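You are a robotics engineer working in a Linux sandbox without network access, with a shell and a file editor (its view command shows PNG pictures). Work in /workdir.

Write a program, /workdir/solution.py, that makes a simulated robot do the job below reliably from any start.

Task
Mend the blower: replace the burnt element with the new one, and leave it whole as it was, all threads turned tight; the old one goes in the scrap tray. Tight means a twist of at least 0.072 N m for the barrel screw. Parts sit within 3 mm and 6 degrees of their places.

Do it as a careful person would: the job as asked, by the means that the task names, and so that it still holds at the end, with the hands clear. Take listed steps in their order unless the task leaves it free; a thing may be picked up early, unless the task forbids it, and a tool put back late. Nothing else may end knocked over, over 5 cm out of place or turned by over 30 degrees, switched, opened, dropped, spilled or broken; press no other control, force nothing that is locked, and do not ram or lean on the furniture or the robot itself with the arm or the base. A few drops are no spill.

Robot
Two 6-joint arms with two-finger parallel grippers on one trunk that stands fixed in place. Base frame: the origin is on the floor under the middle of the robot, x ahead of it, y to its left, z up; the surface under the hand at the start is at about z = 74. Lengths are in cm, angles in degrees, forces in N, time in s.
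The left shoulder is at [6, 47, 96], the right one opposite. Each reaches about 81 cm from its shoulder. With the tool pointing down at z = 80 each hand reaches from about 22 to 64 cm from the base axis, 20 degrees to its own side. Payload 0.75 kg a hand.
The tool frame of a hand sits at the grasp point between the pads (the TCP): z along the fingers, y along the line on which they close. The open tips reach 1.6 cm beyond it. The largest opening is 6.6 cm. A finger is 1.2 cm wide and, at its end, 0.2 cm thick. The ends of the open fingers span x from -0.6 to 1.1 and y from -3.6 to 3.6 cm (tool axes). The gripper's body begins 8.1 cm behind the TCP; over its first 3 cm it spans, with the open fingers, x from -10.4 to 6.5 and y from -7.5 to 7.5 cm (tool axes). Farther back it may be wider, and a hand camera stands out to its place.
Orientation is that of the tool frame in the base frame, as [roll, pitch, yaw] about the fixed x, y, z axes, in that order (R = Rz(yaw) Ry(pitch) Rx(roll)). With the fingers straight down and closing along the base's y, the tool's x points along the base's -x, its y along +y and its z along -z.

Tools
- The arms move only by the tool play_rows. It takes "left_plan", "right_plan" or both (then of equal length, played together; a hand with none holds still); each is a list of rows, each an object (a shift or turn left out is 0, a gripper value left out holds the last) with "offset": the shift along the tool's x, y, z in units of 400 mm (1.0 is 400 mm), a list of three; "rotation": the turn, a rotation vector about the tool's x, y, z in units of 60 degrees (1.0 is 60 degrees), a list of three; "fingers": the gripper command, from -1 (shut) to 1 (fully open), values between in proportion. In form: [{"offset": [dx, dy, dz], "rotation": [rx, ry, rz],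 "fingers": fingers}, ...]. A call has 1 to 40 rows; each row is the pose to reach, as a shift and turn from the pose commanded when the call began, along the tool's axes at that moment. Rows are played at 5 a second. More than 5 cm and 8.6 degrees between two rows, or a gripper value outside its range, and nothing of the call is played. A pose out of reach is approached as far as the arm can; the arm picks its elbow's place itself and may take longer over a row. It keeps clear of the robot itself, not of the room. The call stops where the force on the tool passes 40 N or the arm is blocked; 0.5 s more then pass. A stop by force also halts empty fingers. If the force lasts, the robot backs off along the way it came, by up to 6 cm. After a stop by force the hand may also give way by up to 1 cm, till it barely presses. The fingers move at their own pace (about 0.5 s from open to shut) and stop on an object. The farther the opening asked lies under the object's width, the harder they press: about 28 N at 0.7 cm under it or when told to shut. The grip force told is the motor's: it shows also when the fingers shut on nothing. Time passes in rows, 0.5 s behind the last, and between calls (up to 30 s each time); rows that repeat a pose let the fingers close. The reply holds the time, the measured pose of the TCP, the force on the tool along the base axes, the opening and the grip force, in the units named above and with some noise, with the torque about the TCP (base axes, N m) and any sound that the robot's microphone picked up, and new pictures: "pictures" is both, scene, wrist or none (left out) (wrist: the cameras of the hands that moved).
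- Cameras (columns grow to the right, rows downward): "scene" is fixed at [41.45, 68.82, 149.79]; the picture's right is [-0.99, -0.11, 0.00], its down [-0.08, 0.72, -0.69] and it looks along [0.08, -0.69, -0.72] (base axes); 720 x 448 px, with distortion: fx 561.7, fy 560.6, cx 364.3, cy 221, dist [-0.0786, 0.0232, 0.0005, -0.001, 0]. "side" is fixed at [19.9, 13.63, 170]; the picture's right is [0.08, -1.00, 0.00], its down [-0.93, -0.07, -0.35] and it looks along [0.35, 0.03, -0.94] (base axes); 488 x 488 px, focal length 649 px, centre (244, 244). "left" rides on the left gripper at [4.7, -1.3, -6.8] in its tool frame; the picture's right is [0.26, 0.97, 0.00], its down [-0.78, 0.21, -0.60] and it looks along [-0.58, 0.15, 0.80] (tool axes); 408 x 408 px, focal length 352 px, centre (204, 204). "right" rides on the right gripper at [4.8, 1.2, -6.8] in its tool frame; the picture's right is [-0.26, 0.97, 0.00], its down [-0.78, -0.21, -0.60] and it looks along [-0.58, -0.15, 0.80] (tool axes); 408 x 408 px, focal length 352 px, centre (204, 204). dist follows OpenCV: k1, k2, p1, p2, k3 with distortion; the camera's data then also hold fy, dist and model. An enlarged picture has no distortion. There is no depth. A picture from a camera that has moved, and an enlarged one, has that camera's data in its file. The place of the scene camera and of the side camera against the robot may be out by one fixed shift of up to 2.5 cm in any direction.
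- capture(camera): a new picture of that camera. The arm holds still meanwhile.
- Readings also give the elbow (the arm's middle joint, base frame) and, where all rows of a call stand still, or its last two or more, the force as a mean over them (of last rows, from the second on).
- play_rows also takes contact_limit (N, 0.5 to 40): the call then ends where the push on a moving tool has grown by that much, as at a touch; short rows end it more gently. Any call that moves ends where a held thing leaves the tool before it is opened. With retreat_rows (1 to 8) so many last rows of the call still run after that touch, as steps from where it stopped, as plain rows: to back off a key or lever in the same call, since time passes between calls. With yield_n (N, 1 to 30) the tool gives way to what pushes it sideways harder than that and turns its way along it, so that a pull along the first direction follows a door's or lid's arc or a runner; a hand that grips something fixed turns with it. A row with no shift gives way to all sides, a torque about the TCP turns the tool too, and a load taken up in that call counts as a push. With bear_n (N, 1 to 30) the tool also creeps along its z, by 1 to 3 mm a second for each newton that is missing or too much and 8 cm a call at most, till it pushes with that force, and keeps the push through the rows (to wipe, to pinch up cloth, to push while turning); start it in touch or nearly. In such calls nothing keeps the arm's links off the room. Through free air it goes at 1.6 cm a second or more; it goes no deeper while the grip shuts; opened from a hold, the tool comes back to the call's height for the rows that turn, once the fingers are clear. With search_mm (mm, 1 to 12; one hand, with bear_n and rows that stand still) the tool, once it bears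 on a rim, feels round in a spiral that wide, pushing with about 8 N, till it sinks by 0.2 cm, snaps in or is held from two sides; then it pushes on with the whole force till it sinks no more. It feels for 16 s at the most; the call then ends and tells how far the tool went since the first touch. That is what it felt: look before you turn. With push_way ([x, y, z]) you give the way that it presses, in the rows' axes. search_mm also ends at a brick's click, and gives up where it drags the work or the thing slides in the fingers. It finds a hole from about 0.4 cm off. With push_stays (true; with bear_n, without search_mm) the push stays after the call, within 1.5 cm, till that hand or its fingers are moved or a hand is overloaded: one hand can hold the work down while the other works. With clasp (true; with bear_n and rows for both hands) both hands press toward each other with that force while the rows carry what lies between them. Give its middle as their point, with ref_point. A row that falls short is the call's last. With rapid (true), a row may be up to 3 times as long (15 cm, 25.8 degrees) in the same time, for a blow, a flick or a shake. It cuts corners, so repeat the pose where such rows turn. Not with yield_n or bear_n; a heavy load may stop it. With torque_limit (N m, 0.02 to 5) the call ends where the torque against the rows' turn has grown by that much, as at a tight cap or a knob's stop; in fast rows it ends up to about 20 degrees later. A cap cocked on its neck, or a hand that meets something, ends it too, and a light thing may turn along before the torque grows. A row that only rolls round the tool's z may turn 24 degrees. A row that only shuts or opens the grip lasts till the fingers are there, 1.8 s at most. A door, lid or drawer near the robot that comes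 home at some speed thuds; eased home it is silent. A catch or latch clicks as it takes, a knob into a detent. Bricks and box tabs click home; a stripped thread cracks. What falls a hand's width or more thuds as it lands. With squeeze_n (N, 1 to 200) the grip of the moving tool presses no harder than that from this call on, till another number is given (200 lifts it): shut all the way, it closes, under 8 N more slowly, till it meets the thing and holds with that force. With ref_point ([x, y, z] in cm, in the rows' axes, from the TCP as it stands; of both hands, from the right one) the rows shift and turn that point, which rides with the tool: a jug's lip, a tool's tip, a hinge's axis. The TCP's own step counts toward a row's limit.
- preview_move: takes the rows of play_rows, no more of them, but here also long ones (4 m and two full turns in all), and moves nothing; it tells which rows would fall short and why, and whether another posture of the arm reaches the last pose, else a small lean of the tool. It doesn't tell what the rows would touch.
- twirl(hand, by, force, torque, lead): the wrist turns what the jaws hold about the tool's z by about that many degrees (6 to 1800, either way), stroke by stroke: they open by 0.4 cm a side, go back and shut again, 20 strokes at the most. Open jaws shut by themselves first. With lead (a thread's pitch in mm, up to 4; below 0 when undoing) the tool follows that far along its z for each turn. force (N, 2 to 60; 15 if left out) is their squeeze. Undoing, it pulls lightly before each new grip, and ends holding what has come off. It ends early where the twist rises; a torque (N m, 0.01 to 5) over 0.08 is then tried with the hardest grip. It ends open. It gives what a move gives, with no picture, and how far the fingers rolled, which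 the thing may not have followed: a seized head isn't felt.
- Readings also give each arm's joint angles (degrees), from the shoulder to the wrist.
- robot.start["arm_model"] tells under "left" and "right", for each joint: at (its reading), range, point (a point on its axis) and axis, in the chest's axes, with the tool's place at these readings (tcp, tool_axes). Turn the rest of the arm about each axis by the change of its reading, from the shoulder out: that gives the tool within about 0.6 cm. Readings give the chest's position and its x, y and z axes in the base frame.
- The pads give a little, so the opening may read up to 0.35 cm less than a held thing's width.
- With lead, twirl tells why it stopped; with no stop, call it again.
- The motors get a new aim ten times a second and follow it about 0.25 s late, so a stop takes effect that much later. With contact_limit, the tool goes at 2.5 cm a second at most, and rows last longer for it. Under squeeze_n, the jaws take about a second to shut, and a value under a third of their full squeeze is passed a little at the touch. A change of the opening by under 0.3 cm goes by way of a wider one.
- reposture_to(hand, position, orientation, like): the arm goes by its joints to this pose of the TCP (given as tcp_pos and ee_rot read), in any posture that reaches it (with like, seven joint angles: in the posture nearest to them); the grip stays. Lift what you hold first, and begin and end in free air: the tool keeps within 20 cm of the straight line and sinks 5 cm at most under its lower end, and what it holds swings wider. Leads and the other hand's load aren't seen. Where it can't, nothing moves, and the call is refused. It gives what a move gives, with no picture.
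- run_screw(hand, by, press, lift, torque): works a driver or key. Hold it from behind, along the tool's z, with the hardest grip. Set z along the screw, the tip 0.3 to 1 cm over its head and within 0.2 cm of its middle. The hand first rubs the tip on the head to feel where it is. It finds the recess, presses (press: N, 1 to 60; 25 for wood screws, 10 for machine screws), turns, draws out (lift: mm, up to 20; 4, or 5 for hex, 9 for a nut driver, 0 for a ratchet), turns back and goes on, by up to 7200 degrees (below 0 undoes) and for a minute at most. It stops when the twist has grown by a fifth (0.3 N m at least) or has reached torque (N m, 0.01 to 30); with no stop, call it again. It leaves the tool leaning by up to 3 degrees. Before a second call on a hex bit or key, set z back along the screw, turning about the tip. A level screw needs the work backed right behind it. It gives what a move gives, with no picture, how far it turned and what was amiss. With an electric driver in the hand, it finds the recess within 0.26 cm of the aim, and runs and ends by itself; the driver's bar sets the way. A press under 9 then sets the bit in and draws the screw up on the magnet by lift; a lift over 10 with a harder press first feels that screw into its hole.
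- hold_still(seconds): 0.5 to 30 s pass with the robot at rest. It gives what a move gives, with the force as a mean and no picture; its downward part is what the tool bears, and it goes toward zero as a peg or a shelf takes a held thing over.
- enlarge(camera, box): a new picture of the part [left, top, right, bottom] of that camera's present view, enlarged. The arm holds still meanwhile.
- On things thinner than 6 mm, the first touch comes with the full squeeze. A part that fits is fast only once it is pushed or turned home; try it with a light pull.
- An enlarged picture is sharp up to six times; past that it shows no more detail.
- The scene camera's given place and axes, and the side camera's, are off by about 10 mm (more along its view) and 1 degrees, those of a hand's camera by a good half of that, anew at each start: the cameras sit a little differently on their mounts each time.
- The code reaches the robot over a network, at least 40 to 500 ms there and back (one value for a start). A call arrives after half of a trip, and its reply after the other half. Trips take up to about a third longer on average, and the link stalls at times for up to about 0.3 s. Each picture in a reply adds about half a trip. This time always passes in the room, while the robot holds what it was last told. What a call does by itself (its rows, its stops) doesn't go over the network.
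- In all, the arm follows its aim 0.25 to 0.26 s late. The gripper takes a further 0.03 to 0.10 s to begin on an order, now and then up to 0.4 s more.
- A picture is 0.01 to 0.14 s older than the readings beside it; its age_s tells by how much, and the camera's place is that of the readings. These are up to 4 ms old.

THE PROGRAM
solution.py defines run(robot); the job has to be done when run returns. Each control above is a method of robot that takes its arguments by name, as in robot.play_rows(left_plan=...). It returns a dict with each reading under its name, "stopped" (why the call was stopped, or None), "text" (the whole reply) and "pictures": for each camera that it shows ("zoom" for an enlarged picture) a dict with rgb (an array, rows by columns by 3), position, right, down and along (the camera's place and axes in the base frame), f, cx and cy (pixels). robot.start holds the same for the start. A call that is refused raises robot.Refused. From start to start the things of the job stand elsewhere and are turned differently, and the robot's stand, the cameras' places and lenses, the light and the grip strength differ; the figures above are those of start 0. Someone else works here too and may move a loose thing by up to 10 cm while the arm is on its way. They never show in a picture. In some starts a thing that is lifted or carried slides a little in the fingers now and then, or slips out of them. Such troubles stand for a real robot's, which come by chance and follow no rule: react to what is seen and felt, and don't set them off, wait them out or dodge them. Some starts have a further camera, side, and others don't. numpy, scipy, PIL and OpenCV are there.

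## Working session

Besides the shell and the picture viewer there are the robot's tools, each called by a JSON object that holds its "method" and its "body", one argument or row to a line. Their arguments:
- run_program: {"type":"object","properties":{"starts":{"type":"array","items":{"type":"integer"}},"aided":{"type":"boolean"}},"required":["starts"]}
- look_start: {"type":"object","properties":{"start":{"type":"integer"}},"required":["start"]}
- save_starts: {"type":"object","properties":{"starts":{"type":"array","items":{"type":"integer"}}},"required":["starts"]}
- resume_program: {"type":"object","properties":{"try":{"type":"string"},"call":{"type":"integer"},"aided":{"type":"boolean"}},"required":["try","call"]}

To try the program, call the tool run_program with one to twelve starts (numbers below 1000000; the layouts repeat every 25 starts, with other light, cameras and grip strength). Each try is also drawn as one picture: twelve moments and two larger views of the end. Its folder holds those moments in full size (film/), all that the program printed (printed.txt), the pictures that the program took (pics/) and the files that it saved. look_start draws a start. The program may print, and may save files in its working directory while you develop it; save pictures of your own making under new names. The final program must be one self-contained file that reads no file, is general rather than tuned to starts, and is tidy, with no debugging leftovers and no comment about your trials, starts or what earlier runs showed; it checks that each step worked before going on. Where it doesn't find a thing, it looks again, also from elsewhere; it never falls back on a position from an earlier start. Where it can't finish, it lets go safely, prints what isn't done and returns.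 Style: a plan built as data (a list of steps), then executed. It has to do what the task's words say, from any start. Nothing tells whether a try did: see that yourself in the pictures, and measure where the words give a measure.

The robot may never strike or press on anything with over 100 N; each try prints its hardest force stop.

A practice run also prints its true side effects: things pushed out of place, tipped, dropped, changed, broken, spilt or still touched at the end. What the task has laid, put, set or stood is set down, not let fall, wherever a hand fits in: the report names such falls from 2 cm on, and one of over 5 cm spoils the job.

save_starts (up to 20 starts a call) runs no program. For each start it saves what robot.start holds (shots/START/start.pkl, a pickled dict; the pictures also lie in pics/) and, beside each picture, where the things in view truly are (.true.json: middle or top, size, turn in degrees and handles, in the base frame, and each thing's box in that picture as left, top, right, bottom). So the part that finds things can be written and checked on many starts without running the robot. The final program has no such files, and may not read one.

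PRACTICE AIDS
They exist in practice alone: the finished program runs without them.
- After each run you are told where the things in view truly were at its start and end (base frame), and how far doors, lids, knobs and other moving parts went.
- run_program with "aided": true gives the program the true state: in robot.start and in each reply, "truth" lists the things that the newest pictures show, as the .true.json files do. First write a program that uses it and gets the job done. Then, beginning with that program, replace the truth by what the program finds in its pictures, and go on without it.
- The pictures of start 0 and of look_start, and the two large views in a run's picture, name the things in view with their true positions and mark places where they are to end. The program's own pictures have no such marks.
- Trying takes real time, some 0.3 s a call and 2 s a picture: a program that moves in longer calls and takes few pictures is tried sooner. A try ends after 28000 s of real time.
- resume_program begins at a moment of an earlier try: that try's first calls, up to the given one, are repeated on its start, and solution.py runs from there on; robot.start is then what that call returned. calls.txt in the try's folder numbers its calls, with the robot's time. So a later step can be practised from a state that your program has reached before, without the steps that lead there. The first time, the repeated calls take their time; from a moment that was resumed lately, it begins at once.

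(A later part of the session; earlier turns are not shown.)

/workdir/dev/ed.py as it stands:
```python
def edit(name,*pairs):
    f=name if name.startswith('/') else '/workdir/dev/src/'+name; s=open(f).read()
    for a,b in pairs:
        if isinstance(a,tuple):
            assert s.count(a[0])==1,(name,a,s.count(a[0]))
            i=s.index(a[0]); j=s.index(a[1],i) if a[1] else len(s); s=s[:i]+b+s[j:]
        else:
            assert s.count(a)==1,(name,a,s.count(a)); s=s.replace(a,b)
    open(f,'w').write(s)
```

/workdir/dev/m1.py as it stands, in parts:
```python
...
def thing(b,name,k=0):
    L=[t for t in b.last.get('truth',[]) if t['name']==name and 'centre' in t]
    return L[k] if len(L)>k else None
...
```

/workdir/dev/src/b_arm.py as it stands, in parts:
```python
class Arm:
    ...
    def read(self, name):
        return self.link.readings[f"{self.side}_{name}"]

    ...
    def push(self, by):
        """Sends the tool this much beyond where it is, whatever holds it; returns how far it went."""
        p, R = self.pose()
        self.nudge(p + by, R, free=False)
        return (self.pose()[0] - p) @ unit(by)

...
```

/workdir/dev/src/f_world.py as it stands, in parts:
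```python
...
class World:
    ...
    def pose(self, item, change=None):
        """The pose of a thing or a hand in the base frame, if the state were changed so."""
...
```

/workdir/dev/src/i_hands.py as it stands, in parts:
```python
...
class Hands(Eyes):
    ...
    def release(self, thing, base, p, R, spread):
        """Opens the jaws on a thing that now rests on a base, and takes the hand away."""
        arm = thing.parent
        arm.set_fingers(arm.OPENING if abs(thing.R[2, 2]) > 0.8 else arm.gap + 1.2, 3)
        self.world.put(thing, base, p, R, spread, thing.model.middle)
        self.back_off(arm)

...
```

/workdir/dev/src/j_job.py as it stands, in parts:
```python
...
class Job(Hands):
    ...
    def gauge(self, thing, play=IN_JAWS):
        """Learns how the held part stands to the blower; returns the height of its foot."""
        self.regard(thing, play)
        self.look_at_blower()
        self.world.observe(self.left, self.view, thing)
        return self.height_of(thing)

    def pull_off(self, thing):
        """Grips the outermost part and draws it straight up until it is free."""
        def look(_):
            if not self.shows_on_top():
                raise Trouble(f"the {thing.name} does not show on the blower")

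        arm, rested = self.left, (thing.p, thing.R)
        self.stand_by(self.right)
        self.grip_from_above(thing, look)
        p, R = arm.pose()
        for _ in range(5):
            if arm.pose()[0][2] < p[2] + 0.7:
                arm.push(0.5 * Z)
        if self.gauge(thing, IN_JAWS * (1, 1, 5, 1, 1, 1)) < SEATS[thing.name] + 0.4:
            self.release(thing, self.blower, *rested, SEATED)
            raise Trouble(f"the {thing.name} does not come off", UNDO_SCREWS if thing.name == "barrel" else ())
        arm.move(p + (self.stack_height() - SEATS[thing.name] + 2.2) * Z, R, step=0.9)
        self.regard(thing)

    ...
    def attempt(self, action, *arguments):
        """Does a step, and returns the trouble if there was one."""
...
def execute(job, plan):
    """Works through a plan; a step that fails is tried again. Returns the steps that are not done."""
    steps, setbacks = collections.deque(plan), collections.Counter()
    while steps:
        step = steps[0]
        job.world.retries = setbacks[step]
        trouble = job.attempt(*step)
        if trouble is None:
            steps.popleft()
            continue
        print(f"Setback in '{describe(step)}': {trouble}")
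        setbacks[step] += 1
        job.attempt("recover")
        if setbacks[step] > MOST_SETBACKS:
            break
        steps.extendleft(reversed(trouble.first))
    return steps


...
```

```bash
cd /workdir; cat dev/src/f_world.py dev/src/h_look.py
```

```text
# ---------------------------------------------------------------- what is known

WELL_SEEN = 0.55


def play_about(pivot, effect):
    """Restates shifts and turns about a pivot (the columns) as shifts and turns about the origin."""
    return np.vstack([effect[:3] + np.radians(np.cross(pivot, effect[3:].T)).T, effect[3:]])


class Thing:
    """A rigid thing. Its pose is held in the frame of its parent: a thing, an arm, or the base (None)."""

    def __init__(self, name, model, slot):
        self.name, self.model, self.slot = name, model, slot
        self.parent = self.p = self.R = None


class World:
    """One Kalman filter over the errors of both arms and the poses of all things."""

    ARM_SPREAD = np.r_[1, 2, 2.5, 2.3, 2.5, 2, 0, 0.007, 0.008, 0.018, 0.012, 0,
                       0.4, 0.4, 0.8, [0.45] * 3, [0.08] * 3, [0.15] * 3]
    JITTER = np.diag(vec(0.008, 0.008, 0.02, 0.03, 0.03, 0.03) ** 2)

    def __init__(self, link):
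        self.link = link
        self.left, self.right = self.arms = Arm(link, "left"), Arm(link, "right")
        self.slots = {arm: slice(k * ARM_ERRORS, (k + 1) * ARM_ERRORS) for k, arm in enumerate(self.arms)}
        self.things = {name: Thing(name, model, slice(2 * ARM_ERRORS + 6 * k, 2 * ARM_ERRORS + 6 * k + 6))
                       for k, (name, model) in enumerate(MODELS.items())}
        self.spread = np.diag(np.r_[self.ARM_SPREAD, self.ARM_SPREAD, np.zeros(6 * len(MODELS))] ** 2)
        self.joints = {arm: arm.q for arm in self.arms}
        self.retries = 0
        self.mounts = {}
        for arm in self.arms:
            p, R = arm.pose()
            at, axes = self.camera_as_read(link.robot.start["pictures"][arm.side])
            self.mounts[arm] = R.T @ (at - p), R.T @ axes

    def __getitem__(self, name):
        return self.things[name]

    def riders(self, parent):
        return [thing for thing in self.things.values() if thing.parent is parent]

    @staticmethod
    def camera_as_read(picture):
        return vec(*picture["position"]), orthonormal(np.c_[picture["right"], picture["down"], picture["along"]])

    def put(self, thing, parent, p, R, spread, pivot=ORIGIN):
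        """Starts afresh on a thing: its pose in its parent's frame, and how unsure that is."""
        thing.parent, thing.p, thing.R = parent, np.array(p, float), R
        self.spread[thing.slot, :] = self.spread[:, thing.slot] = 0
        self.loosen(thing, spread, pivot)

    def loosen(self, thing, spread, pivot=ORIGIN, axes=UPRIGHT):
        """Allows that a thing has shifted, and turned about a point of its own (in its parent's axes)."""
        effect = play_about(thing.R @ pivot, np.kron(np.eye(2), axes) * spread)
        self.spread[thing.slot, thing.slot] += effect @ effect.T

    def doubt(self, arm, part, factor):
        """Allows that what was learnt of an arm is off, by a multiple of what is usual."""
        index = np.arange(len(self.spread))[self.slots[arm]][part]
        self.spread[index, index] += (factor * self.ARM_SPREAD[part]) ** 2

    def enough(self, share=WELL_SEEN):
        """The share of its edges that a thing has to show; a little less each time that a step is tried again."""
        return share - 0.025 * self.retries

    def relative(self, item, base):
        """The present pose of a thing or a hand in the frame of another."""
        self.catch_up()
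        (p, R), (at, axes) = self.pose(item), self.pose(base)
        return axes.T @ (p - at), axes.T @ R

    def place_of(self, item, point=ORIGIN):
        p, R = self.relative(item, None)
        return p + R @ point

    def catch_up(self, arm=None, q=None):
        """Takes in the arms' readings. What was learnt of one posture fades as an arm leaves it."""
        for each in self.arms:
            joints = q if each is arm else each.q
            kept = np.exp(-norm((joints - self.joints[each]) * [1, 1, 1, 0.5, 0.5, 0.03]) / 40)
            local = np.arange(self.slots[each].start, self.slots[each].stop)[LOCAL]
            each.errors[LOCAL] *= kept
            self.spread[local, :] *= kept
            self.spread[:, local] *= kept
            self.spread[local, local] += (1 - kept ** 2) * self.ARM_SPREAD[LOCAL] ** 2
            self.joints[each] = joints

    def pose(self, item, change=None):
        """The pose of a thing or a hand in the base frame, if the state were changed so."""
        change = np.zeros(len(self.spread)) if change is None else change
        if item is None:
            return np.zeros(3), np.eye(3)
        if isinstance(item, Arm):
            return item.pose_at(self.joints[item], item.errors + change[self.slots[item]])
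        at, axes = self.pose(item.parent, change)
        own = change[item.slot]
        return at + axes @ (item.p + own[:3]), axes @ turn(own[3:]) @ item.R

    def camera(self, arm, change=None):
        change = np.zeros(len(self.spread)) if change is None else change
        p, R = self.pose(arm, change)
        error = (arm.errors + change[self.slots[arm]])[MOUNT]
        at, axes = self.mounts[arm]
        return p + R @ (at + axes @ error[:3]), R @ axes @ turn(error[3:])

    def seen_from(self, viewer, item, change=None):
        """The pose of a thing or a hand before an arm's camera, or on another thing."""
        p, R = self.pose(item, change)
        eye, axes = (self.camera if isinstance(viewer, Arm) else self.pose)(viewer, change)
        return axes.T @ (p - eye), axes.T @ R

    def sensitivity(self, viewer, item, change=0):
        """That pose, how it changes with the state, and how unsure it is."""
        change = change + np.zeros(len(self.spread))
        p, R = self.seen_from(viewer, item, change)
        owners, A = set(), np.zeros((6, len(change)))
        for link in (viewer, item):
            while link is not None:
                owners.add(link)
                link = getattr(link, "parent", None)
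        for owner in owners:
            slot = self.slots[owner] if isinstance(owner, Arm) else owner.slot
            for k in range(slot.start, slot.stop):
                probe = change.copy()
                probe[k] += 1e-3
                at, axes = self.seen_from(viewer, item, probe)
                skew = axes @ R.T
                A[:, k] = np.r_[at - p, np.degrees([skew[2, 1], skew[0, 2], skew[1, 0]])] / 1e-3
        return p, R, A, A @ self.spread @ A.T + self.JITTER

    def screen(self, arm, view, but):
        """The faces of all else that may hide something from this camera."""
        def faces(item, model):
            p, R = self.seen_from(arm, item)
            quads = model.quads[model.solid & model.facing(-R.T @ p)] @ R.T + p
            pixels = view.project(quads)
            return quads[np.all((pixels.max(axis=1) > -25) & (pixels.min(axis=1) < view.size + 25), axis=1)
                         & (quads[..., 2].max(axis=1) > 0.5)
                         | (quads[..., 2].min(axis=1) < 0.5) & (quads[..., 2].max(axis=1) > 0.5)]

        things = [faces(thing, thing.model) for thing in self.things.values() if thing.p is not None and thing is not but]
        hands = [faces(hand, hand_model(hand.gap)) for hand in self.arms if hand is not but]
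        return Screen(np.concatenate([NO_SCREEN.things, *things]), np.concatenate(hands))

    def accept(self, arm, picture):
        """Makes a hand camera's picture the present one."""
        at, axes = self.camera_as_read(picture)
        R = axes @ self.mounts[arm][1].T
        self.catch_up(arm, arm.chain.polish(at - R @ self.mounts[arm][0], R, arm.q, damping=1e-3))
        return View(picture)

    def snap(self, arm, around=None, width=None):
        """A new picture; with a point and a width in cm, an enlarged one of that part."""
        if around is None:
            return self.accept(arm, self.link.call("capture", camera=arm.side)["pictures"][arm.side])
        self.catch_up()
        whole = View(self.link.robot.start["pictures"][arm.side])
        eye, axes = self.camera(arm)
        point = axes.T @ (around - eye)
        half = np.clip(whole.f * width / 2 / max(point[2], 1), 35, whole.size.min() / 2)
        middle = np.clip(whole.project(point), half, whole.size - half)
        box = np.r_[middle - half, middle + half].round().astype(int).tolist()
        return self.accept(arm, self.link.call("enlarge", camera=arm.side, box=box)["pictures"]["zoom"])

    def learn(self, viewer, item, place, axes, information):
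        """Takes in a new estimate of a pose, and the information that has gone into it."""
        change = np.zeros(len(self.spread))
        for _ in range(2):
            p, R, A, spread = self.sensitivity(viewer, item, change)
            gain = np.linalg.solve(spread, A @ self.spread).T
            step = np.r_[place - p, rotvec(axes @ R.T)]
            change = gain @ (step + A @ change)
            if norm(step) < 1:
                break
        self.spread -= gain @ (spread - np.linalg.inv(np.linalg.inv(spread) + information)) @ gain.T
        self.spread = (self.spread + self.spread.T) / 2
        for arm in self.arms:
            arm.errors += change[self.slots[arm]]
        for thing in self.things.values():
            if thing.p is not None:
                thing.p, thing.R = thing.p + change[thing.slot][:3], turn(change[thing.slot][3:]) @ thing.R

    def touch(self, thing, base, place, within):
        """Learns that a thing's origin is at this place on another, within so much along each axis."""
        p, R, _, spread = self.sensitivity(base, thing)
        information = np.diag(np.r_[1 / np.square(within), ORIGIN])
        step = np.linalg.solve(np.linalg.inv(spread) + information, information @ np.r_[place - p, ORIGIN])
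        self.learn(base, thing, p + step[:3], turn(step[3:]) @ R, information)

    def match(self, arm, view, item):
        """Fits a thing, or a hand's fingers, in a picture: the share of its edges found, and what that tells."""
        model = hand_model(item.gap) if isinstance(item, Arm) else item.model
        p, R, _, spread = self.sensitivity(arm, item)
        step, narrowed, found, _ = view.fit(model, p, R, spread, self.screen(arm, view, item))
        lesson = p + step[:3], turn(step[3:]) @ R, np.linalg.inv(narrowed) - np.linalg.inv(spread)
        return found if step @ np.linalg.solve(spread, step) < 45 else 0, lesson

    def observe(self, arm, view, item):
        """Learns from a picture of an item if enough of it is found; returns the share of its edges found."""
        found, lesson = self.match(arm, view, item)
        if found > 0.4:
            self.learn(arm, item, *lesson)
        return found

    def make_out(self, arm, view, thing, plays, pivot, needed, guesses=((0, 0, 0),)):
        """Learns from a picture of a thing that may have moved about a point of its own; returns whether it shows.

        It tries each of the plays, with each guess of a slide, a roll, and a swing about its parent's y.
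        """
        before, best, state = (thing.p, thing.R, self.spread), self.enough(needed) - 0.08, None
        for (slide, roll, sway), play in itertools.product(guesses, plays):
            R = turn(Y * sway) @ thing.R @ turn(Z * roll)
            thing.p, thing.R, self.spread = thing.p + thing.R @ pivot + R @ (slide * Z - pivot), R, self.spread.copy()
            self.loosen(thing, play, pivot)
            found, lesson = self.match(arm, view, thing)
            if found > best + 0.08:
                best, state, chosen = found, (thing.p, thing.R, self.spread), lesson
            thing.p, thing.R, self.spread = before
            if best > 0.78:
                break
        if state:
            thing.p, thing.R, self.spread = state
            self.learn(arm, thing, *chosen)
        return state is not None

    def find(self, arm, view, thing, rests, places, needed, depth=0.25):
        """Searches a picture for a thing that rests on the mat, at one of these places in its parent's frame.

        The rests list the ways it may rest: the height of its middle, and its axes.
        """
        base, base_axes = self.seen_from(arm, thing.parent)
        model, screen = thing.model, self.screen(arm, view, thing)
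        scores = np.array([view.scan(model, base + (places + height * Z - R @ model.middle) @ base_axes.T, base_axes @ R)
                           for height, R in rests])
        spread = vec(0.5 + depth / 2, 0.5 + depth / 2, depth, 1 + 2 * depth, 1 + 2 * depth, 6)
        best, pose = 2.1 * self.enough(needed), None
        for _ in range(6):
            way, place = np.unravel_index(scores.argmax(), scores.shape)
            height, R = rests[way]
            p = places[place] + height * Z - R @ model.middle
            at, axes = base + base_axes @ p, base_axes @ R
            effect = np.kron(np.eye(2), base_axes) @ play_about(R @ model.middle, np.diag(spread))
            step, _, found, _ = view.fit(model, at, axes, effect @ effect.T, screen)
            merit = found + view.likeness(model, at + step[:3], turn(step[3:]) @ axes, screen)
            if merit > best:
                best, pose = merit, (p + base_axes.T @ step[:3] * (1, 1, 0), turn(base_axes.T @ step[3:] * Z) @ R)
            alike = [norm(rotvec(R.T @ other)) < 50 for _, other in rests]
            scores[np.ix_(alike, np.linalg.norm(places - places[place], axis=1) < 2.5)] = 0
        if pose:
            self.put(thing, thing.parent, *pose, spread * (1, 1, 0.2, 0.4, 0.4, 1), model.middle)
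        return pose is not None

    def pin_scores(self, arm, view, thing, flips):
        """How well an element's pins show for each way of turning it about its middle."""
        p, R = self.seen_from(arm, thing)
        model, screen, scores = thing.model, self.screen(arm, view, thing), []
        for flip in flips:
            at, axes = p + R @ (model.middle - flip @ model.middle), R @ flip
            body = model.quads[model.facing(-axes.T @ at) & (model.quads[..., 2].min(axis=1) >= 0)] @ axes.T + at
            _, _, found, count = view.fit(PINS, at, axes, np.diag(vec(0.04, 0.04, 0.04, 1, 1, 1) ** 2),
                                          Screen(np.concatenate([screen.things, body]), screen.hands))
            scores.append(found * count / (count + 30))
        return np.array(scores)


# ---------------------------------------------------------------- looking

def standing(name, yaws=(0,), foot=0.0):
    return [(foot + MODELS[name].middle[2], turn(Z * yaw)) for yaw in yaws]


def lying(height, yaws, rise=0.0):
    return [(height, frame(heading(yaw) + rise * Z, Z)) for yaw in yaws]


def disc(centre, radius):
    """Places all over the level round a centre."""
    steps = np.arange(-radius, radius, 0.55)
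    return np.array([(centre[0] + x, centre[1] + y, 0) for x in steps for y in steps if np.hypot(x, y) < radius])


# The ways in which each thing may rest on the mat.
RESTS = {"driver": lying(1.35, range(0, 360, 9), rise=0.044), "tray": standing("tray", range(0, 180, 10)),
         "blower": standing("blower", range(0, 360, 9), PLATE_HEIGHT),
         "new element": lying(1.15, range(0, 180, 15)), "burnt element": lying(1.15, range(0, 180, 15)),
         "barrel": standing("barrel", range(0, 180, 15)), "sleeve": standing("sleeve"),
         "guard": standing("guard"), "nozzle": standing("nozzle")}
# The stack from the inside out, with the height of each part's foot over the plate.
SEATS = {"burnt element": 0, "new element": 0, "sleeve": 0, "barrel": 0, "guard": 0, "nozzle": 6.9}
SHIFTED = vec(0.4, 0.4, 0.02, 0.1, 0.1, 4)
# The share of its edges that a thing on the mat has to show. The nozzle mirrors the mat, and shows fewer.
SHOWN_ON_MAT = collections.defaultdict(lambda: WELL_SEEN, nozzle=0.37)


class Eyes:
    """Moves the hands through free air and finds things with their cameras."""

    def __init__(self, robot):
        self.link = Link(robot)
        self.world = World(self.link)
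        self.left, self.right = self.world.arms
        self.board, self.blower = self.world["board"], self.world["blower"]
        self.last_seen = {"blower": (0, 0), "tray": (4, -26), "driver": (-9, -24), "new element": (4, -14)}

    def travel(self, arm, p, R, about=ORIGIN):
        """Takes a point of the tool to p, round whatever is in the way."""
        R = arm.leaned(p, R, about)
        for stop in Room(self.world, arm).route(arm.reach(p - R @ about, R)):
            arm.sweep(stop)

    def stand_by(self, arm):
        spot = arm.chain.shoulder + vec(24, -0.4 * arm.chain.shoulder[1], 10)
        if norm(arm.pose()[0] - spot) > 6:
            self.travel(arm, spot, downward(bearing(arm.chain.shoulder - spot)))

    def part_hands(self):
        """Both hands go to stand by. The left one goes first: it is the upper one where they meet."""
        self.stand_by(self.left)
        self.stand_by(self.right)

    def face(self, arm, target, distance, side=0, tilt=0):
        """Aims a hand's camera at a point: from the shoulder's side, or from so many degrees round it."""
        at, axes = self.world.mounts[arm]
        sight = at + distance * axes @ unit(vec(0, -0.2, 1))
        room = Room(self.world, arm)
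        for detour in np.roll((0, 30, -30, 60, -60, 100, -100), -self.world.retries):
            R = downward(bearing(arm.chain.shoulder - target) + side + detour) @ turn(Y * tilt)
            R = arm.leaned(target, R, sight)
            p = target - R @ sight
            if arm.joints_for(p, R) is not None and min(room.clearance(p, R), room.height(p, R)) > 1.5:
                return self.travel(arm, p, R)
        raise Trouble(f"the {arm.side} camera cannot be aimed at {np.round(target)}")

    def nearer_arm(self, target):
        """The free hand that is nearer to a point; the other one is taken out of its way."""
        free = [arm for arm in self.world.arms if self.held_by(arm) is None] or self.world.arms
        chosen = min(free, key=lambda arm: norm(arm.chain.shoulder - target))
        self.stand_by(self.other(chosen))
        return chosen

    def other(self, arm):
        return self.right if arm is self.left else self.left

    def held_by(self, arm):
        return next(iter(self.world.riders(arm)), None)

    def see(self, arm, *items, around=None, width=None):
        """Takes a picture and learns from it; returns how much of the last item was found."""
        self.view = self.world.snap(arm, around, width)
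        return [self.world.observe(arm, self.view, item) for item in items if self.is_known(item)][-1]

    @staticmethod
    def is_known(item):
        return isinstance(item, Arm) or item.p is not None

    def learn_mount(self, hand):
        """The fingers, at several openings, tell how the camera sits on the hand."""
        arm = getattr(self, hand)
        if arm is self.left:
            self.stand_by(self.right)
        for side in (0, 50, -50):
            self.face(arm, vec(44, 0.3 * arm.chain.shoulder[1], TABLE_HEIGHT), 44, side)
            found = []
            for opening in (arm.OPENING, 3.2, 1.4, arm.OPENING):
                arm.set_fingers(opening, 3)
                found.append(self.see(arm, arm))
            if min(found) > self.world.enough(0.72):
                return
            self.world.doubt(arm, MOUNT, 1)
        raise Trouble(f"the {arm.side} camera does not show its fingers clearly")

    def find_kit(self):
        world, arm = self.world, self.left
        rests = [(TABLE_HEIGHT + height, R) for height, R in RESTS["blower"]]
        for x, y, side in ((45, 16, 0), (45, 16, -50), (45, 34, 0), (45, -2, 0), (30, 16, 0), (58, 16, 0)):
            self.face(arm, vec(x, y, TABLE_HEIGHT + 4), 44, side)
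            view = world.snap(arm)
            if world.find(arm, view, self.blower, rests, disc((x, y), 20), WELL_SEEN, depth=1.2):
                world.put(self.board, None, self.blower.p - PLATE_HEIGHT * Z, self.blower.R, (2, 2, 0.7, 0.1, 0.1, 3))
                world.put(self.blower, self.board, PLATE_HEIGHT * Z, UPRIGHT, (0.4, 0.4, 0.02, 0.03, 0.03, 3))
                for name, height in SEATS.items():
                    if name != "new element":
                        world.put(world[name], self.blower, height * Z, UPRIGHT, (0.04, 0.04, 0.03, 0.3, 0.3, 1))
                if all(world.observe(arm, view, thing) > 0.5 for thing in (self.blower, self.board)):
                    return
                for thing in world.things.values():
                    thing.parent = thing.p = None
        raise Trouble("the blower is not to be seen")

    def look_over(self, spot, distance, side):
        """Looks at a spot of the mat with the nearer hand's camera; returns that arm, or None if it cannot."""
        target = self.world.place_of(self.board, spot)
        arm = self.nearer_arm(target)
        try:
            self.face(arm, target, distance, side, 15)
        except Trouble:
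            return None
        self.see(arm, self.blower, self.board)
        return arm

    def seek(self, thing):
        """Searches the mat for a thing, first where it was last; a find has to show from a second side, too."""
        world, near, mistaken = self.world, self.last_seen[thing.name], [(*block, 0) for block in BLOCKS]
        lookouts = [(*near[:2], 0), (*near[:2], 70), (0, 12, 0), (3, -18, -60), (-8, -22, 0), (0, 30, 0),
                    (6, 8, 80), (-8, 4, -70), (6, -32, 0)]
        thing.parent, thing.model = self.board, SKETCHES.get(thing.name, thing.model)
        room = Room(world, self.left, but=(self.board, self.right, thing, *world.riders(thing)))
        last, needed = (thing.p, thing.R), SHOWN_ON_MAT[thing.name]
        for x, y, side in lookouts:
            arm = self.look_over(vec(x, y, 1), 38, side)
            (p, R), places = world.pose(self.board), disc((x, y), 17)
            free = ((places[:, 0] < MAT_EDGE + 1) & (room.others.query((places + Z) @ R.T + p)[0] > 1)
                    & (cKDTree(mistaken).query(places)[0] > 2.4))
            if arm and world.find(arm, self.view, thing, RESTS[thing.name], places[free], needed):
                if abs(thing.R[2, 2]) < 0.5:
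                    world.loosen(thing, (0, 0, 0, 0, 0, 10), axes=thing.R)
                else:
                    world.loosen(thing, (0, 0, 0.3, 1, 1, 0))
                world.observe(arm, self.view, thing)
                middle = thing.p + thing.R @ thing.model.middle
                arm = self.look_over(middle, 30, side - 50)
                if arm and world.make_out(arm, self.view, thing, [SHIFTED / 2], thing.model.middle, needed):
                    return
                mistaken.append(middle * (1, 1, 0))
                thing.p, thing.R = last
        raise Trouble(f"the {thing.name} is not to be seen")

    def find(self, name):
        if self.world[name].p is None:
            self.seek(self.world[name])

    def forget(self, thing):
        """Gives up what was believed of a thing, so that it is sought afresh."""
        p, R = self.world.relative(thing, self.board)
        self.last_seen[thing.name] = p + R @ thing.model.middle
        thing.parent, thing.p = self.board, None

    def lose(self, thing, why):
        self.forget(thing)
        raise Trouble(f"the {thing.name} {why}")

    def check_blower(self):
        """Looks at the blower from afar, and seeks it if it is not where it was."""
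        self.stand_by(self.right)
        self.face(self.left, self.world.place_of(self.blower), 34, 0, 15)
        self.world.loosen(self.blower, SHIFTED)
        if self.see(self.left, self.board, self.blower) < self.world.enough():
            self.seek(self.blower)

    def check_on(self, arm, thing, play=SHIFTED):
        """Looks at a thing that was left alone for a while, and learns where it is now."""
        self.see(arm, self.blower, self.board)
        if not self.world.make_out(arm, self.view, thing, (play, 3 * play), thing.model.middle, SHOWN_ON_MAT[thing.name]):
            self.lose(thing, "is not where it was")

    def find_pins(self, thing):
        """Learns from close by at which end of a lying element its pins are, and how they are rolled."""
        world, middle, thing.model = self.world, thing.model.middle, SKETCHES[thing.name]
        flips = [turn(X * end) @ turn(Z * roll) for end in (0, 180) for roll in range(0, 180, 12)]
        arm, scores = self.nearer_arm(world.place_of(thing, middle)), 0
        for side in (0, 60, -60, 120):
            self.face(arm, world.place_of(thing, middle), 19, side, 10)
            self.check_on(arm, thing)
            self.see(arm, thing, around=world.place_of(thing, middle), width=10)
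            scores = scores + world.pin_scores(arm, self.view, thing, flips)
            worse, better = sorted(np.reshape(scores, (2, -1)).max(axis=1))
            if better > 2 * worse + 0.7:
                flip, thing.model = flips[scores.argmax()], MODELS[thing.name]
                world.put(thing, self.board, thing.p + thing.R @ (middle - flip @ middle), thing.R @ flip,
                          (0.1, 0.1, 0.05, 1, 1, 1), middle)
                world.loosen(thing, (0, 0, 0, 0, 0, 6), axes=thing.R)
                world.observe(arm, self.view, thing)
                return
        self.lose(thing, "does not show its pins")

    def survey(self):
        """Learns from several views of the kit where the arms truly are."""
        world = self.world
        views = {self.left: ((0, -8, 34, 60, 0), (0, 10, 34, -80, 25), (0, 0, 30, 110, 15), (-4, 4, 28, 0, 20)),
                 self.right: ((0, -12, 40, 0, 0), (-6, -22, 30, 70, 20), (-2, -18, 30, -70, 5))}
        for arm in world.arms:
            found = []
            for x, y, distance, side, tilt in views[arm]:
                self.face(arm, world.place_of(self.board, vec(x, y, 4)), distance, side, tilt)
                found.append(self.see(arm, self.blower, self.board))
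                for name in ("guard", "nozzle"):
                    world.observe(arm, self.view, world[name])
            self.stand_by(arm)
            if max(found) < world.enough():
                raise Trouble(f"the {arm.side} camera does not show the kit")
```

```bash
cd /workdir; cat dev/src/g_room.py dev/drive.py; cat dev/S.py; cat dev/lint.py; cat dev/lg.sh
```

```text
# ---------------------------------------------------------------- keeping clear

class Room:
    """The free space round one hand and what it holds, as it is now."""

    # How far a way rises at its start, falls at its end, and keeps back toward the shoulder.
    DETOURS = [(0, 0, 0), (5, 0, 0), (0, 5, 0), (5, 5, 0), (12, 0, 0), (0, 12, 0), (12, 12, 0), (3, 3, 10),
               (22, 5, 0), (5, 22, 0), (12, 12, 12), (22, 22, 0), (22, 22, 12)]

    def __init__(self, world, arm, gap=None, but=()):
        world.catch_up()
        self.arm = arm
        self.own, others = [hand_model(arm.gap if gap is None else gap).cloud], [np.full((1, 3), 999.0)]
        for thing in world.things.values():
            if thing.p is None or thing in but:
                continue
            p, R = (thing.p, thing.R) if thing.parent is arm else world.pose(thing)
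            (self.own if thing.parent is arm else others).append(thing.model.cloud @ R.T + p)
        for hand in world.arms:
            if hand is not arm and hand not in but:
                p, R = world.pose(hand)
                others.append(hand_model(hand.gap).cloud @ R.T + p)
        self.floor = TABLE_HEIGHT
        if world["board"].p is not None:
            p, R = world.pose(world["board"])
            self.floor = p[2]
            others.append(BEYOND_MAT @ R.T + p)
        self.own, self.others = np.vstack(self.own), cKDTree(np.vstack(others))

    def clearance(self, p, R, most=3.0):
        """The least distance to another thing, with the tool at this pose."""
        return min(self.others.query(self.own @ R.T + p, distance_upper_bound=most)[0].min(), most)

    def height(self, p, R):
        return (self.own @ R[2]).min() + p[2] - self.floor

    def leeway(self, p, R, needed, most=0.5):
        """The room on the way in to this pose, along the fingers; what is far from their tips has to keep farther off.

        It stops reckoning once that is less than needed.
        """
        for back in (0, 1, 2.5, 5, 8, 11):
            scale = 1 + 0.15 * np.minimum(back + FINGERTIP - self.own[:, 2], 14)
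            gaps = self.others.query((self.own - back * Z) @ R.T + p, distance_upper_bound=most * scale.max())[0]
            most = min(most, (gaps / scale).min())
            if most < needed:
                break
        return most

    def is_free(self, stops, margin):
        """Whether the way through these joint angles is free; its ends may be as tight as they are."""
        ends = [self.arm.pose_at(q) for q in (stops[0], stops[-1])]
        room = [min(self.clearance(*end), self.height(*end)) for end in ends]
        for a, b in zip(stops, stops[1:]):
            count = int(np.abs((b - a) * (1, 1, 1, 0.4, 0.5, 0.25)).max() / 2) + 2
            for share in np.linspace(0, 1, count):
                p, R = self.arm.pose_at(a + (b - a) * share)
                needed = min([margin] + [0.85 * free + 0.15 * norm(p - end[0]) for free, end in zip(room, ends)])
                if min(self.clearance(p, R, margin), self.height(p, R)) < needed:
                    return False
        return True

    def aloft(self, q, lift, back):
        """Joint angles for the same axes, higher up and nearer to the shoulder."""
        p, R = self.arm.pose_at(q)
        inward = unit((self.arm.chain.shoulder - p) * (1, 1, 0))
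        for extra in range(0, 30, 2):
            raised = self.arm.joints_for(p + lift * Z + (back + extra) * inward, R, q)
            if raised is not None:
                return raised
        return q

    def route(self, goal):
        """Joint angles through which the hand gets to the goal without touching anything."""
        here = self.arm.q
        p, R = self.arm.pose_at(here)
        drawn_back = [self.arm.joints_for(p - by * R[:, 2], R, here) for by in (3, 8)]
        starts = [[here]] + [[here, q] for q in drawn_back if q is not None]
        for margin, start, (rise, fall, back) in itertools.product((2.5, 1.2), starts, self.DETOURS):
            stops = start + [self.aloft(q, lift, back) for q, lift in ((start[-1], rise), (goal, fall)) if lift]
            if self.is_free(stops + [goal], margin):
                return stops[1:] + [goal]
        raise Trouble(f"there is no free way for the {self.arm.side} hand")
CFG=json.load(open('/workdir/dev/cfg.json'))
globals().update(CFG.get('set',{}))
class Done(Exception): pass
import builtins
LOGF=open('log.txt','w',buffering=1); NOTES=[]
def print(*a,**k):
    builtins.print(*a,file=LOGF,**k)
    if a and str(a[0]).startswith(('Setback','Not done','The blower','LEFT','END','TROUBLE')): NOTES.append('@%d '%CALLS[0]+' '.join(map(str,a))[:110])
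_attempt=Job.attempt; NEXT=[0]; T0=time.time()
def attempt(self,action,*args):
    step=(action,*args); k=NEXT[0]; own=k<len(PLAN) and PLAN[k]==step
    if own and k>=CFG.get('end',99) or time.time()-T0>CFG.get('cap',3300): raise Done
    print('STEP',k if own else '-',action,*args,'call',CALLS[0],'t',self.link.readings['time'],'real',round(time.time()-T0),flush=True)
    r=_attempt(self,action,*args)
    if r is None and own: NEXT[0]+=1
    dump(self,'c%d.pkl'%CALLS[0],step=NEXT[0],trouble=r is not None)
    open('states.txt','a').write('%s %s c%d.pkl\n'%(self.link.readings['time'],','.join(map(str,self.link.readings['left_tcp_pos'])),CALLS[0]))
    if r is not None:
        import traceback; print('   at',' > '.join('%s:%d'%(f.name,f.lineno) for f in traceback.extract_tb(r.__traceback__)[1:] if f.name!='g'),'call',CALLS[0])
    elif TRUTH and args and args[0] in TN: compare(self,'blower',args[0])
    if r is not None and CFG.get('halt'): print('TROUBLE',r); raise Done
    return r
Job.attempt=attempt
_run=run
def run(robot):
    VERB[0]=CFG.get('verb',1); print('wall',time.strftime('%H:%M:%S')); job=None
    try:
        if robot.start['time']==0 and CFG.get('exp0'):
            exec(open('/workdir/dev/'+CFG['exp0']).read(),globals()); return experiment(Job(robot))
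        if robot.start['time']==0: return _run(robot)
        if 'state' in CFG: name=glob.glob('/workdir/runs/'+CFG['state'])[0]
        else:
            key='%s %s '%(robot.start['time'],','.join(map(str,robot.start['left_tcp_pos'])))
            name=[os.path.dirname(f)+'/'+l.split()[2] for f in sorted(glob.glob('/workdir/runs/*/states.txt')) for l in open(f) if l.startswith(key)][-1]
        S=pickle.load(open(name,'rb')); job=restore(Job,robot,name); NEXT[0]=CFG.get('step',S.get('step')); print('resumed',name)
        if CFG.get('exp'):
            exec(open('/workdir/dev/'+CFG['exp']).read(),globals()); return experiment(job)
        if S.get('trouble'): job.attempt('recover')
        print('LEFT',list(execute(job,PLAN[NEXT[0]:])))
    except Done: pass
    finally:
        savelog(); print('END call',CALLS[0],'real',round(time.time()-T0),'wall',time.strftime('%H:%M:%S'),'cpu',round(time.process_time()),'cwd',os.getcwd(),'MB',__import__('resource').getrusage(0).ru_maxrss//1024,{k:np.round(v).tolist() for k,v in SPENT.items()}); builtins.print('\n'.join(NOTES if len(NOTES)<9 else NOTES[:4]+['...']+NOTES[-4:]))
import glob,pickle,sys,time
for _f in sorted(glob.glob('/workdir/dev/src/[a-y]_*.py')): exec(compile(open(_f).read(),_f,'exec'))
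np.set_printoptions(precision=2,suppress=True,linewidth=200)
START=pickle.load(open('/workdir/shots/0/start.pkl','rb'))
def slim(r): return {k:v for k,v in r.items() if k not in('pictures','text')}
def arms(robot):
    if 'arm_model' not in robot.start: robot.start['arm_model']=START['arm_model']
    k=Link(robot); return k,Arm(k,'left'),Arm(k,'right')
def truth(k,name):
    return [t for t in k.readings.get('truth',[]) if name in t['name'] and 'centre' in t]
def brief(k,name): print('     ',[(t['name'][:9],t['centre'],t['yaw'],t['tilt']) for t in truth(k,name)])
def extra(k):
    L=[l for l in k.readings['text'].split('\n') if not l.startswith(('time:','left_','right_','chest','left joints','right joints'))]
    if L: print('   TEXT',L)
def show(A,tag=''):
    print(tag,'t',A.link.readings['time'],A.read('tcp_pos'),A.read('ee_rot'),'F',A.read('wrist_force'),'M',A.read('moment'),'gap',A.gap,A.link.readings['stopped'] or '')
def Rm(e): return Rotation.from_euler('xyz',e,degrees=True).as_matrix()
def spin(A,tip,ax,ang,P=None,step=8.,dz=0):
    p0,R0=A.pose(); P=p0+R0@tip if P is None else P; a=R0@ax; n=int(max(1,np.ceil(abs(ang)/step))); Q=[]; q=A.q
    for i in range(1,n+1):
        R=turn(a*ang*i/n)@R0; q=A.reach(P+a*dz*i/n-R@tip,R,q); Q.append(q)
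    return Q
def cal0(L):
    L.errors[OFFSETS]=[0.3,0.45,-2.2,0,-2.1,0.4]
    G=turn([1.5,1.5,0])@downward(180); tip=vec(0,.05,12.85); S=vec(45.13,27.69,85.3)+[.09,.08,0]
    q=L.chain.solve(S-G@tip,G); p,R=L.pose_at(q); L.errors[18:21]=vec(45.5,27.1,85.2)-p-R@tip
    return L.errors[18:21],R[:,2]
def tr(k,*names):
    out=[]
    for n in names:
        for t in truth(k,n): out.append('%s %s y%s t%s'%(t['name'].split()[-1][:4],t['centre'],t['yaw'],t['tilt']))
    print('    ','; '.join(out),(k.readings['stopped'] or '')[:60],[l for l in k.readings['text'].split('\n') if 'heard' in l] or '')
# crude static check of the joined sources: unknown names, unknown attributes, argument counts, unused definitions
import ast,glob,builtins,inspect,re,sys
src=''.join(open(f).read() for f in sorted(glob.glob('/workdir/dev/src/[a-y]_*.py'))); G={}; exec(compile(src,'all','exec'),G); T=ast.parse(src)
classes=[c for c in G.values() if inspect.isclass(c) and c.__module__=='builtins' and c.__name__ in G]
stored={n.attr for n in ast.walk(T) if isinstance(n,ast.Attribute) and isinstance(n.ctx,ast.Store)}
methods={}
for c in classes:
    for k,v in vars(c).items(): methods.setdefault(k,[]).append(v)
owners={'self','world','arm','room','view','thing','taker','giver','job','chain','driver','tray','model'}
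for f in ast.walk(T):
    if isinstance(f,ast.FunctionDef) and f.col_offset<=4:
        local={a.arg for n in ast.walk(f) if isinstance(n,ast.arguments) for a in n.args+n.kwonlyargs+[x for x in (n.vararg,n.kwarg) if x]}|{n.id for n in ast.walk(f) if isinstance(n,ast.Name) and isinstance(n.ctx,ast.Store)}|{n.name for n in ast.walk(f) if isinstance(n,(ast.FunctionDef,ast.ExceptHandler))}
        loads={n.id for n in ast.walk(f) if isinstance(n,ast.Name) and isinstance(n.ctx,ast.Load)}
        for n in loads-local-set(G)-set(dir(builtins)): print('unknown name',f.name,n)
        for n in local-loads-{'_','self',f.name}: print('unused',f.name,n)
for n in ast.walk(T):
    if isinstance(n,ast.Attribute) and (getattr(n.value,'id',None) in owners or getattr(n.value,'attr',None) in('world','left','right','link')):
        if n.attr not in stored and n.attr not in methods and n.attr!='parent': print('unknown attribute',n.lineno,n.attr)
    if isinstance(n,ast.Call) and isinstance(n.func,ast.Attribute) and n.func.attr in methods and not any(isinstance(a,ast.Starred) for a in n.args) and not any(k.arg is None for k in n.keywords) and getattr(n.func.value,'id','')not in('np','cv2') and getattr(n.func.value,'attr','')!='linalg':
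        ok=False
        for m in methods[n.func.attr]:
            try: inspect.signature(m.__func__ if isinstance(m,staticmethod) else m).bind(*[0]*(len(n.args)+(not isinstance(m,staticmethod))),**{k.arg:0 for k in n.keywords}); ok=True
            except TypeError: pass
        if not ok: print('bad call',n.lineno,n.func.attr)
for n in ast.walk(T):
    names=[n.name] if isinstance(n,(ast.FunctionDef,ast.ClassDef)) else [t.id for x in n.targets for t in ast.walk(x) if isinstance(t,ast.Name) and t.id.isupper()] if isinstance(n,ast.Assign) else []
    for k in names:
        if len(re.findall(r'\b%s\b'%k,src))<2 and not k.startswith('__'): print('never used',k)
print(len(src.splitlines()),'lines; longest',max(map(len,src.splitlines())),'; over 120:',sum(len(l)>120 for l in src.splitlines()))
# lg.sh RUN FROMSTEP TOSTEP
awk -v a="^STEP $2 " -v b="^STEP $3 " '$0~a{f=1} $0~b{f=0} f' /workdir/runs/$1/log.txt | sed 's/\[array.*)\]//; s/fit //; s/new element/ne/g; s/  */ /g; s/\[ /[/g' | cut -c1-${4:-170}
```

```bash
cd /workdir; ls runs | tail -30; sh dev/lg.sh 079_start119 11 13 200 | head -80
```

```text
072_start53
073_start0
074_start0
075_start75
075_start77
075_start78
075_start79
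075_start80
075_start81
075_start82
075_start84
075_start85
075_start86
075_start87
075_start95
076_start82
077_start82
078_start82
079_start100
079_start102
079_start103
079_start104
079_start105
079_start107
079_start111
079_start115
079_start117
079_start119
079_start123
079_start124
STEP 11 put_back driver call 453 t 627.8 real 815
 > 453 hand_over driver
 shut 467 right driver gap [2.56] h 10.91 off [0. 0.02 0.36] axis [-1. -0. 0.]
 at put_back:212 > set_down:192 > regard:83 > lose:177 call 486
Setback in 'put back driver': the driver has left the jaws
STEP - recover call 486 t 680.0 real 884
 ! call 490 stopped in row 4 (right hand): the held thing left the tool; the commanded pose is now the
 at recover:341 > part_hands:57 > stand_by:52 > travel:47 > sweep:157 > follow:132 > play:39 > play:121 > send:100 call 490
STEP 11 put_back driver call 490 t 685.8 real 892
 > 490 locate driver
 > 490 seek driver
 > 494 pick_lying driver
 grip right [10.9 1. 0. 0. 4. 1.6] depth 1.18 lean 3 leeway 0.50 at [-11.63 -24.85 1.32] -86 cpu 1.5
 shut 502 right driver gap [2.54] h 10.90 off [-0. -0.07 0.5 ] axis [-1. 0. -0.]
 = 514 blower err[-0.17 0.52 0.22] tilt 0.1/0 yaw 1/-90.0; driver err[-0.08 0.21 -0.08] tilt 87.1/22 yaw -90/89.0
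STEP 12 take_off barrel call 514 t 728.9 real 941
 > 514 pull_off barrel
 shut 524 left barrel gap [3.23] h 6.21 off [-0.03 0.01 -0. ] axis [0. -0. -1.]
 gauge 528 barrel [0.01 -0.02 0.37] [0.12 0.03 -0.06] blo93 boa0 sle100 bar96 F [1.1, -0.9, -7.1]
 at take_off:85 > pull_off:66 call 529
Setback in 'take off barrel': the barrel does not come off
STEP - recover call 529 t 746.3 real 958
 > 536 check_blower
STEP - undo 0 call 538 t 760.2 real 970
 > 538 pick_lying driver
 grip right [10.9 1. 0. 0. 4. 1.6] depth 1.13 lean 3 leeway 0.50 at [-11.36 -23.95 1.27] -91 cpu 1.8
 shut 547 right driver gap [2.56] h 10.86 off [-0. 0. 0.54] axis [-1. -0. -0.]
 > 549 hand_over driver
 shut 566 left driver gap [2.27] h 12.77 off [-0.02 -0.02 0. ] axis [-0. 0. -1.]
 sight 574 [-0.23 0.01 12.79] d [0.07 -0.03 0.07] roll -85 gap 2.27 [0.93, 1.0]
TOUCH [0.05 0.02 -0.05] tip [-0.23 0.01 12.75] d [0. -0. -0.05]
at [0.13 -0.03 1.16] blo92 boa0 bar100 [84.9]
at [0.27 -0.03 1.13] blo92 boa0 bar100 [84.9]
at [0.19 -0.03 1.12] blo92 boa0 bar100 [84.9]
 ! call 601 stopped in row 3 (left hand): the torque grew by the amount asked; the commanded pose is n
 ! call 602 stopped in row 4 (left hand): the torque grew by the amount asked; the commanded pose is n
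 stroke 602 n 19 0 -1 True M -0.07 q7 -107 pre [0.3 -0.13 1.07] sat [0.32 -0.11 1.07] tip [-0.38 -0.03 12.73] d [-0.16 -0.04 0. ] at [0.15 -0.14 1.07] blo90 boa0 bar99 [84.9]
STEP - undo 1 call 605 t 855.1 real 1089
 sight 609 [-0.31 -0.17 12.85] d [0.08 -0.14 0.12] roll -72 gap 2.33 [0.87, 1.0]
TOUCH [0.01 0.03 -0.02] tip [-0.31 -0.17 12.83] d [0. -0. -0.02]
at [-0.02 -0.01 1.22] blo97 boa0 bar96 [84.9, 84.9]
at [0.21 -0.02 1.07] blo97 boa0 bar96 [84.9, 84.9]
 ! call 637 stopped in row 3 (left hand): the torque grew by the amount asked; the commanded pose is n
 ! call 638 stopped in row 5 (left hand): the torque grew by the amount asked; the commanded pose is n
 stroke 638 n 20 1 -1 True M -0.03 q7 -98 pre [0.47 0.02 1.04] at [0.47 0.08 1.05] blo97 boa0 bar95 [84.9, 84.9]
 sight 645 [-0.64 -0.26 12.87] d [-0.33 -0.09 0.05] roll -57 gap 2.52 [0.65, 0.72, 1.0]
 > 645 hand_over driver
 shut 658 right driver gap [2.62] h 10.88 off [-0. -0. 0.45] axis [-1. -0. -0.]
 > 664 hand_over driver
 shut 679 left driver gap [2.56] h 12.77 off [-0.01 -0.04 -0. ] axis [-0. 0. -1.]
 sight 686 [0.01 -0.01 12.91] d [0.08 -0.04 0.07] roll -56 gap 2.56 [0.63, 0.61, 1.0]
TOUCH [0.11 -0.07 -0.03] tip [0.01 -0.01 12.88] d [0. -0. -0.03]
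 ! call 705 stopped in row 4 (left hand): the torque grew by the amount asked; the commanded pose is n
 stroke 706 n 10 1 -1 False M 0.0 q7 -58 pre [-0.01 -0.29 1.06] sat [-0.05 -0.18 1.06] tip [0.15 -0.01 12.88] d [0.14 -0. -0. ] at [-0.01 -0.04 1.06] blo99 boa0 bar84 [84.9, 84.9]
 stroke 716 n 8 1 -1 False M -0.02 q7 134 pre [0.21 0.03 1. ] sat [0.1 -0.01 1. ] tip [0.15 0.01 12.87] d [-0. 0.03 0. ] at [0.07 -0. 1. ] blo96 boa0 bar98 [84.9, 84.9]
at [0.01 0.11 1.29] blo92 boa0 bar99 [84.9, 84.9]
 stroke 728 n 10 1 -1 False M -0.01 q7 135 pre [0.18 -0.06 1. ] sat [0.11 -0.07 0.98] tip [0.1 0.05 12.87] d [-0.05 0.03 0. ] at [0.07 -0.01 0.97] blo95 boa0 bar97 [84.9, 84.9]
 stroke 738 n 8 1 -1 False M -0.02 q7 134 pre [0.17 -0.01 0.99] sat [0.09 -0.05 0.99] tip [0.06 0.08 12.87] d [-0.04 0.03 0. ] at [0.06 -0.01 0.98] blo95 boa0 bar98 [84.9, 84.9]
 stroke 753 n 12 1 -1 False M -0.02 q7 135 pre [0.1 0.02 0.99] sat [0.01 -0.02 1. ] tip [0.05 0.08 12.87] d [-0.01 0. 0. ] at [0. -0. 1.] blo96 boa0 bar98 [84.9, 84.9]
STEP - put_back driver call 756 t 1055.9 real 1365
 > 756 hand_over driver
 shut 772 right driver gap [2.52] h 10.76 off [-0. -0.01 0.36] axis [-1. -0. -0.]
 = 790 blower err[-0.21 0.51 0.21] tilt 0.1/0 yaw 1/-90.0; driver err[-0.31 0.19 -0.09] tilt 87.2/65 yaw -90/87.0
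STEP 12 take_off barrel call 790 t 1114.5 real 1439
 > 790 pull_off barrel
 shut 804 left barrel gap [3.23] h 6.08 off [-0.02 -0.02 -0. ] axis [0. 0. -1.]
 gauge 808 barrel [0.02 -0.08 0.71] [-1.06 -0.07 -0.23] blo93 boa0 sle100 bar96 F [1.3, -1.9, -5.9]
 = 820 blower err[-0.19 0.4 0.22] tilt 0.1/0 yaw 1/-90.0; barrel err[-0.35 0.18 0.15] tilt 0.1/0 yaw -89/178.0
```

```bash
cd /workdir; cp -r dev/src dev/src_bak7; python3 - <<'E'
exec(open('/workdir/dev/ed.py').read())
edit('j_job.py',
('''        for _ in range(5):
            if arm.pose()[0][2] < p[2] + 0.7:
                arm.push(0.5 * Z)
        if self.gauge(thing, IN_JAWS * (1, 1, 5, 1, 1, 1)) < SEATS[thing.name] + 0.4:
            self.release(''','''        for lift in (0.7, 1.3):
            for _ in range(5):
                if arm.pose()[0][2] < p[2] + lift:
                    arm.push(0.5 * Z)
            if self.gauge(thing, IN_JAWS * (1, 1, 5, 1, 1, 1)) > SEATS[thing.name] + 0.4:
                break
        else:
            self.release('''),
('''        job.attempt("recover")
        if setbacks''','''        if job.attempt("recover"):
            job.attempt("recover")
        if setbacks'''))
E
python3 dev/lint.py; cat dev/fake.py; cat dev/t_regard.py
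```

```text
unused look_over None
2269 lines; longest 129 ; over 120: 9
# offline stand-in: restores a dumped state, moves kinematically (for geometry checks only)
exec(open('/workdir/dev/S.py').read()); exec(open('/workdir/dev/dbg.py').read())
import copy
class Fake:
    def __init__(self): self.start=copy.deepcopy(START)
def setq(job,arm,q,gap=None):
    r=job.link.readings; p,R=arm.chain.forward(q); j=np.zeros(7); j[Chain.JOINTS]=q
    r[arm.side+'_joint angles']=list(j); r[arm.side+'_tcp_pos']=list(p); r[arm.side+'_ee_rot']=list(Rotation.from_matrix(R).as_euler('xyz',degrees=True))
    if gap is not None: r[arm.side+'_finger_gap']=gap
def fake(name):
    job=restore(Job,Fake(),glob.glob('/workdir/runs/'+name)[0]); job.link.readings=dict(job.link.readings)
    for a in job.world.arms:
        h=job.held_by(a); setq(job,a,job.world.joints[a],HOLDS[h.name].width if h else 6.6)
        a.play=lambda path,a=a,**k:(setq(job,a,path[-1]),dict(stopped=None))[1]
    return job
exec(open('/workdir/dev/t_scores.py').read().rsplit('\nif __'+'name__',1)[0])
exec(open('/workdir/dev/fake.py').read())
for run,c,name in (('079_start123',243,'driver'),('079_start123',256,'driver'),('079_start103',721,'new element'),('079_start103',730,'new element')):
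    job=fake('%s/c%d.pkl'%(run,c)); e=load(run,[str(c)])[0]; v=View(unpack(e['view'])); job.world.snap=lambda *a:v; t=job.world[name]
    print(c,t.p,rotvec(t.R),end=' -> ')
    try: job.regard(t); print(t.p,rotvec(t.R),[round(i[5],2) for i in LOG[-1]['items']])
    except Trouble as x: print(x,[round(i[5],2) for i in LOG[-1]['items']])
```

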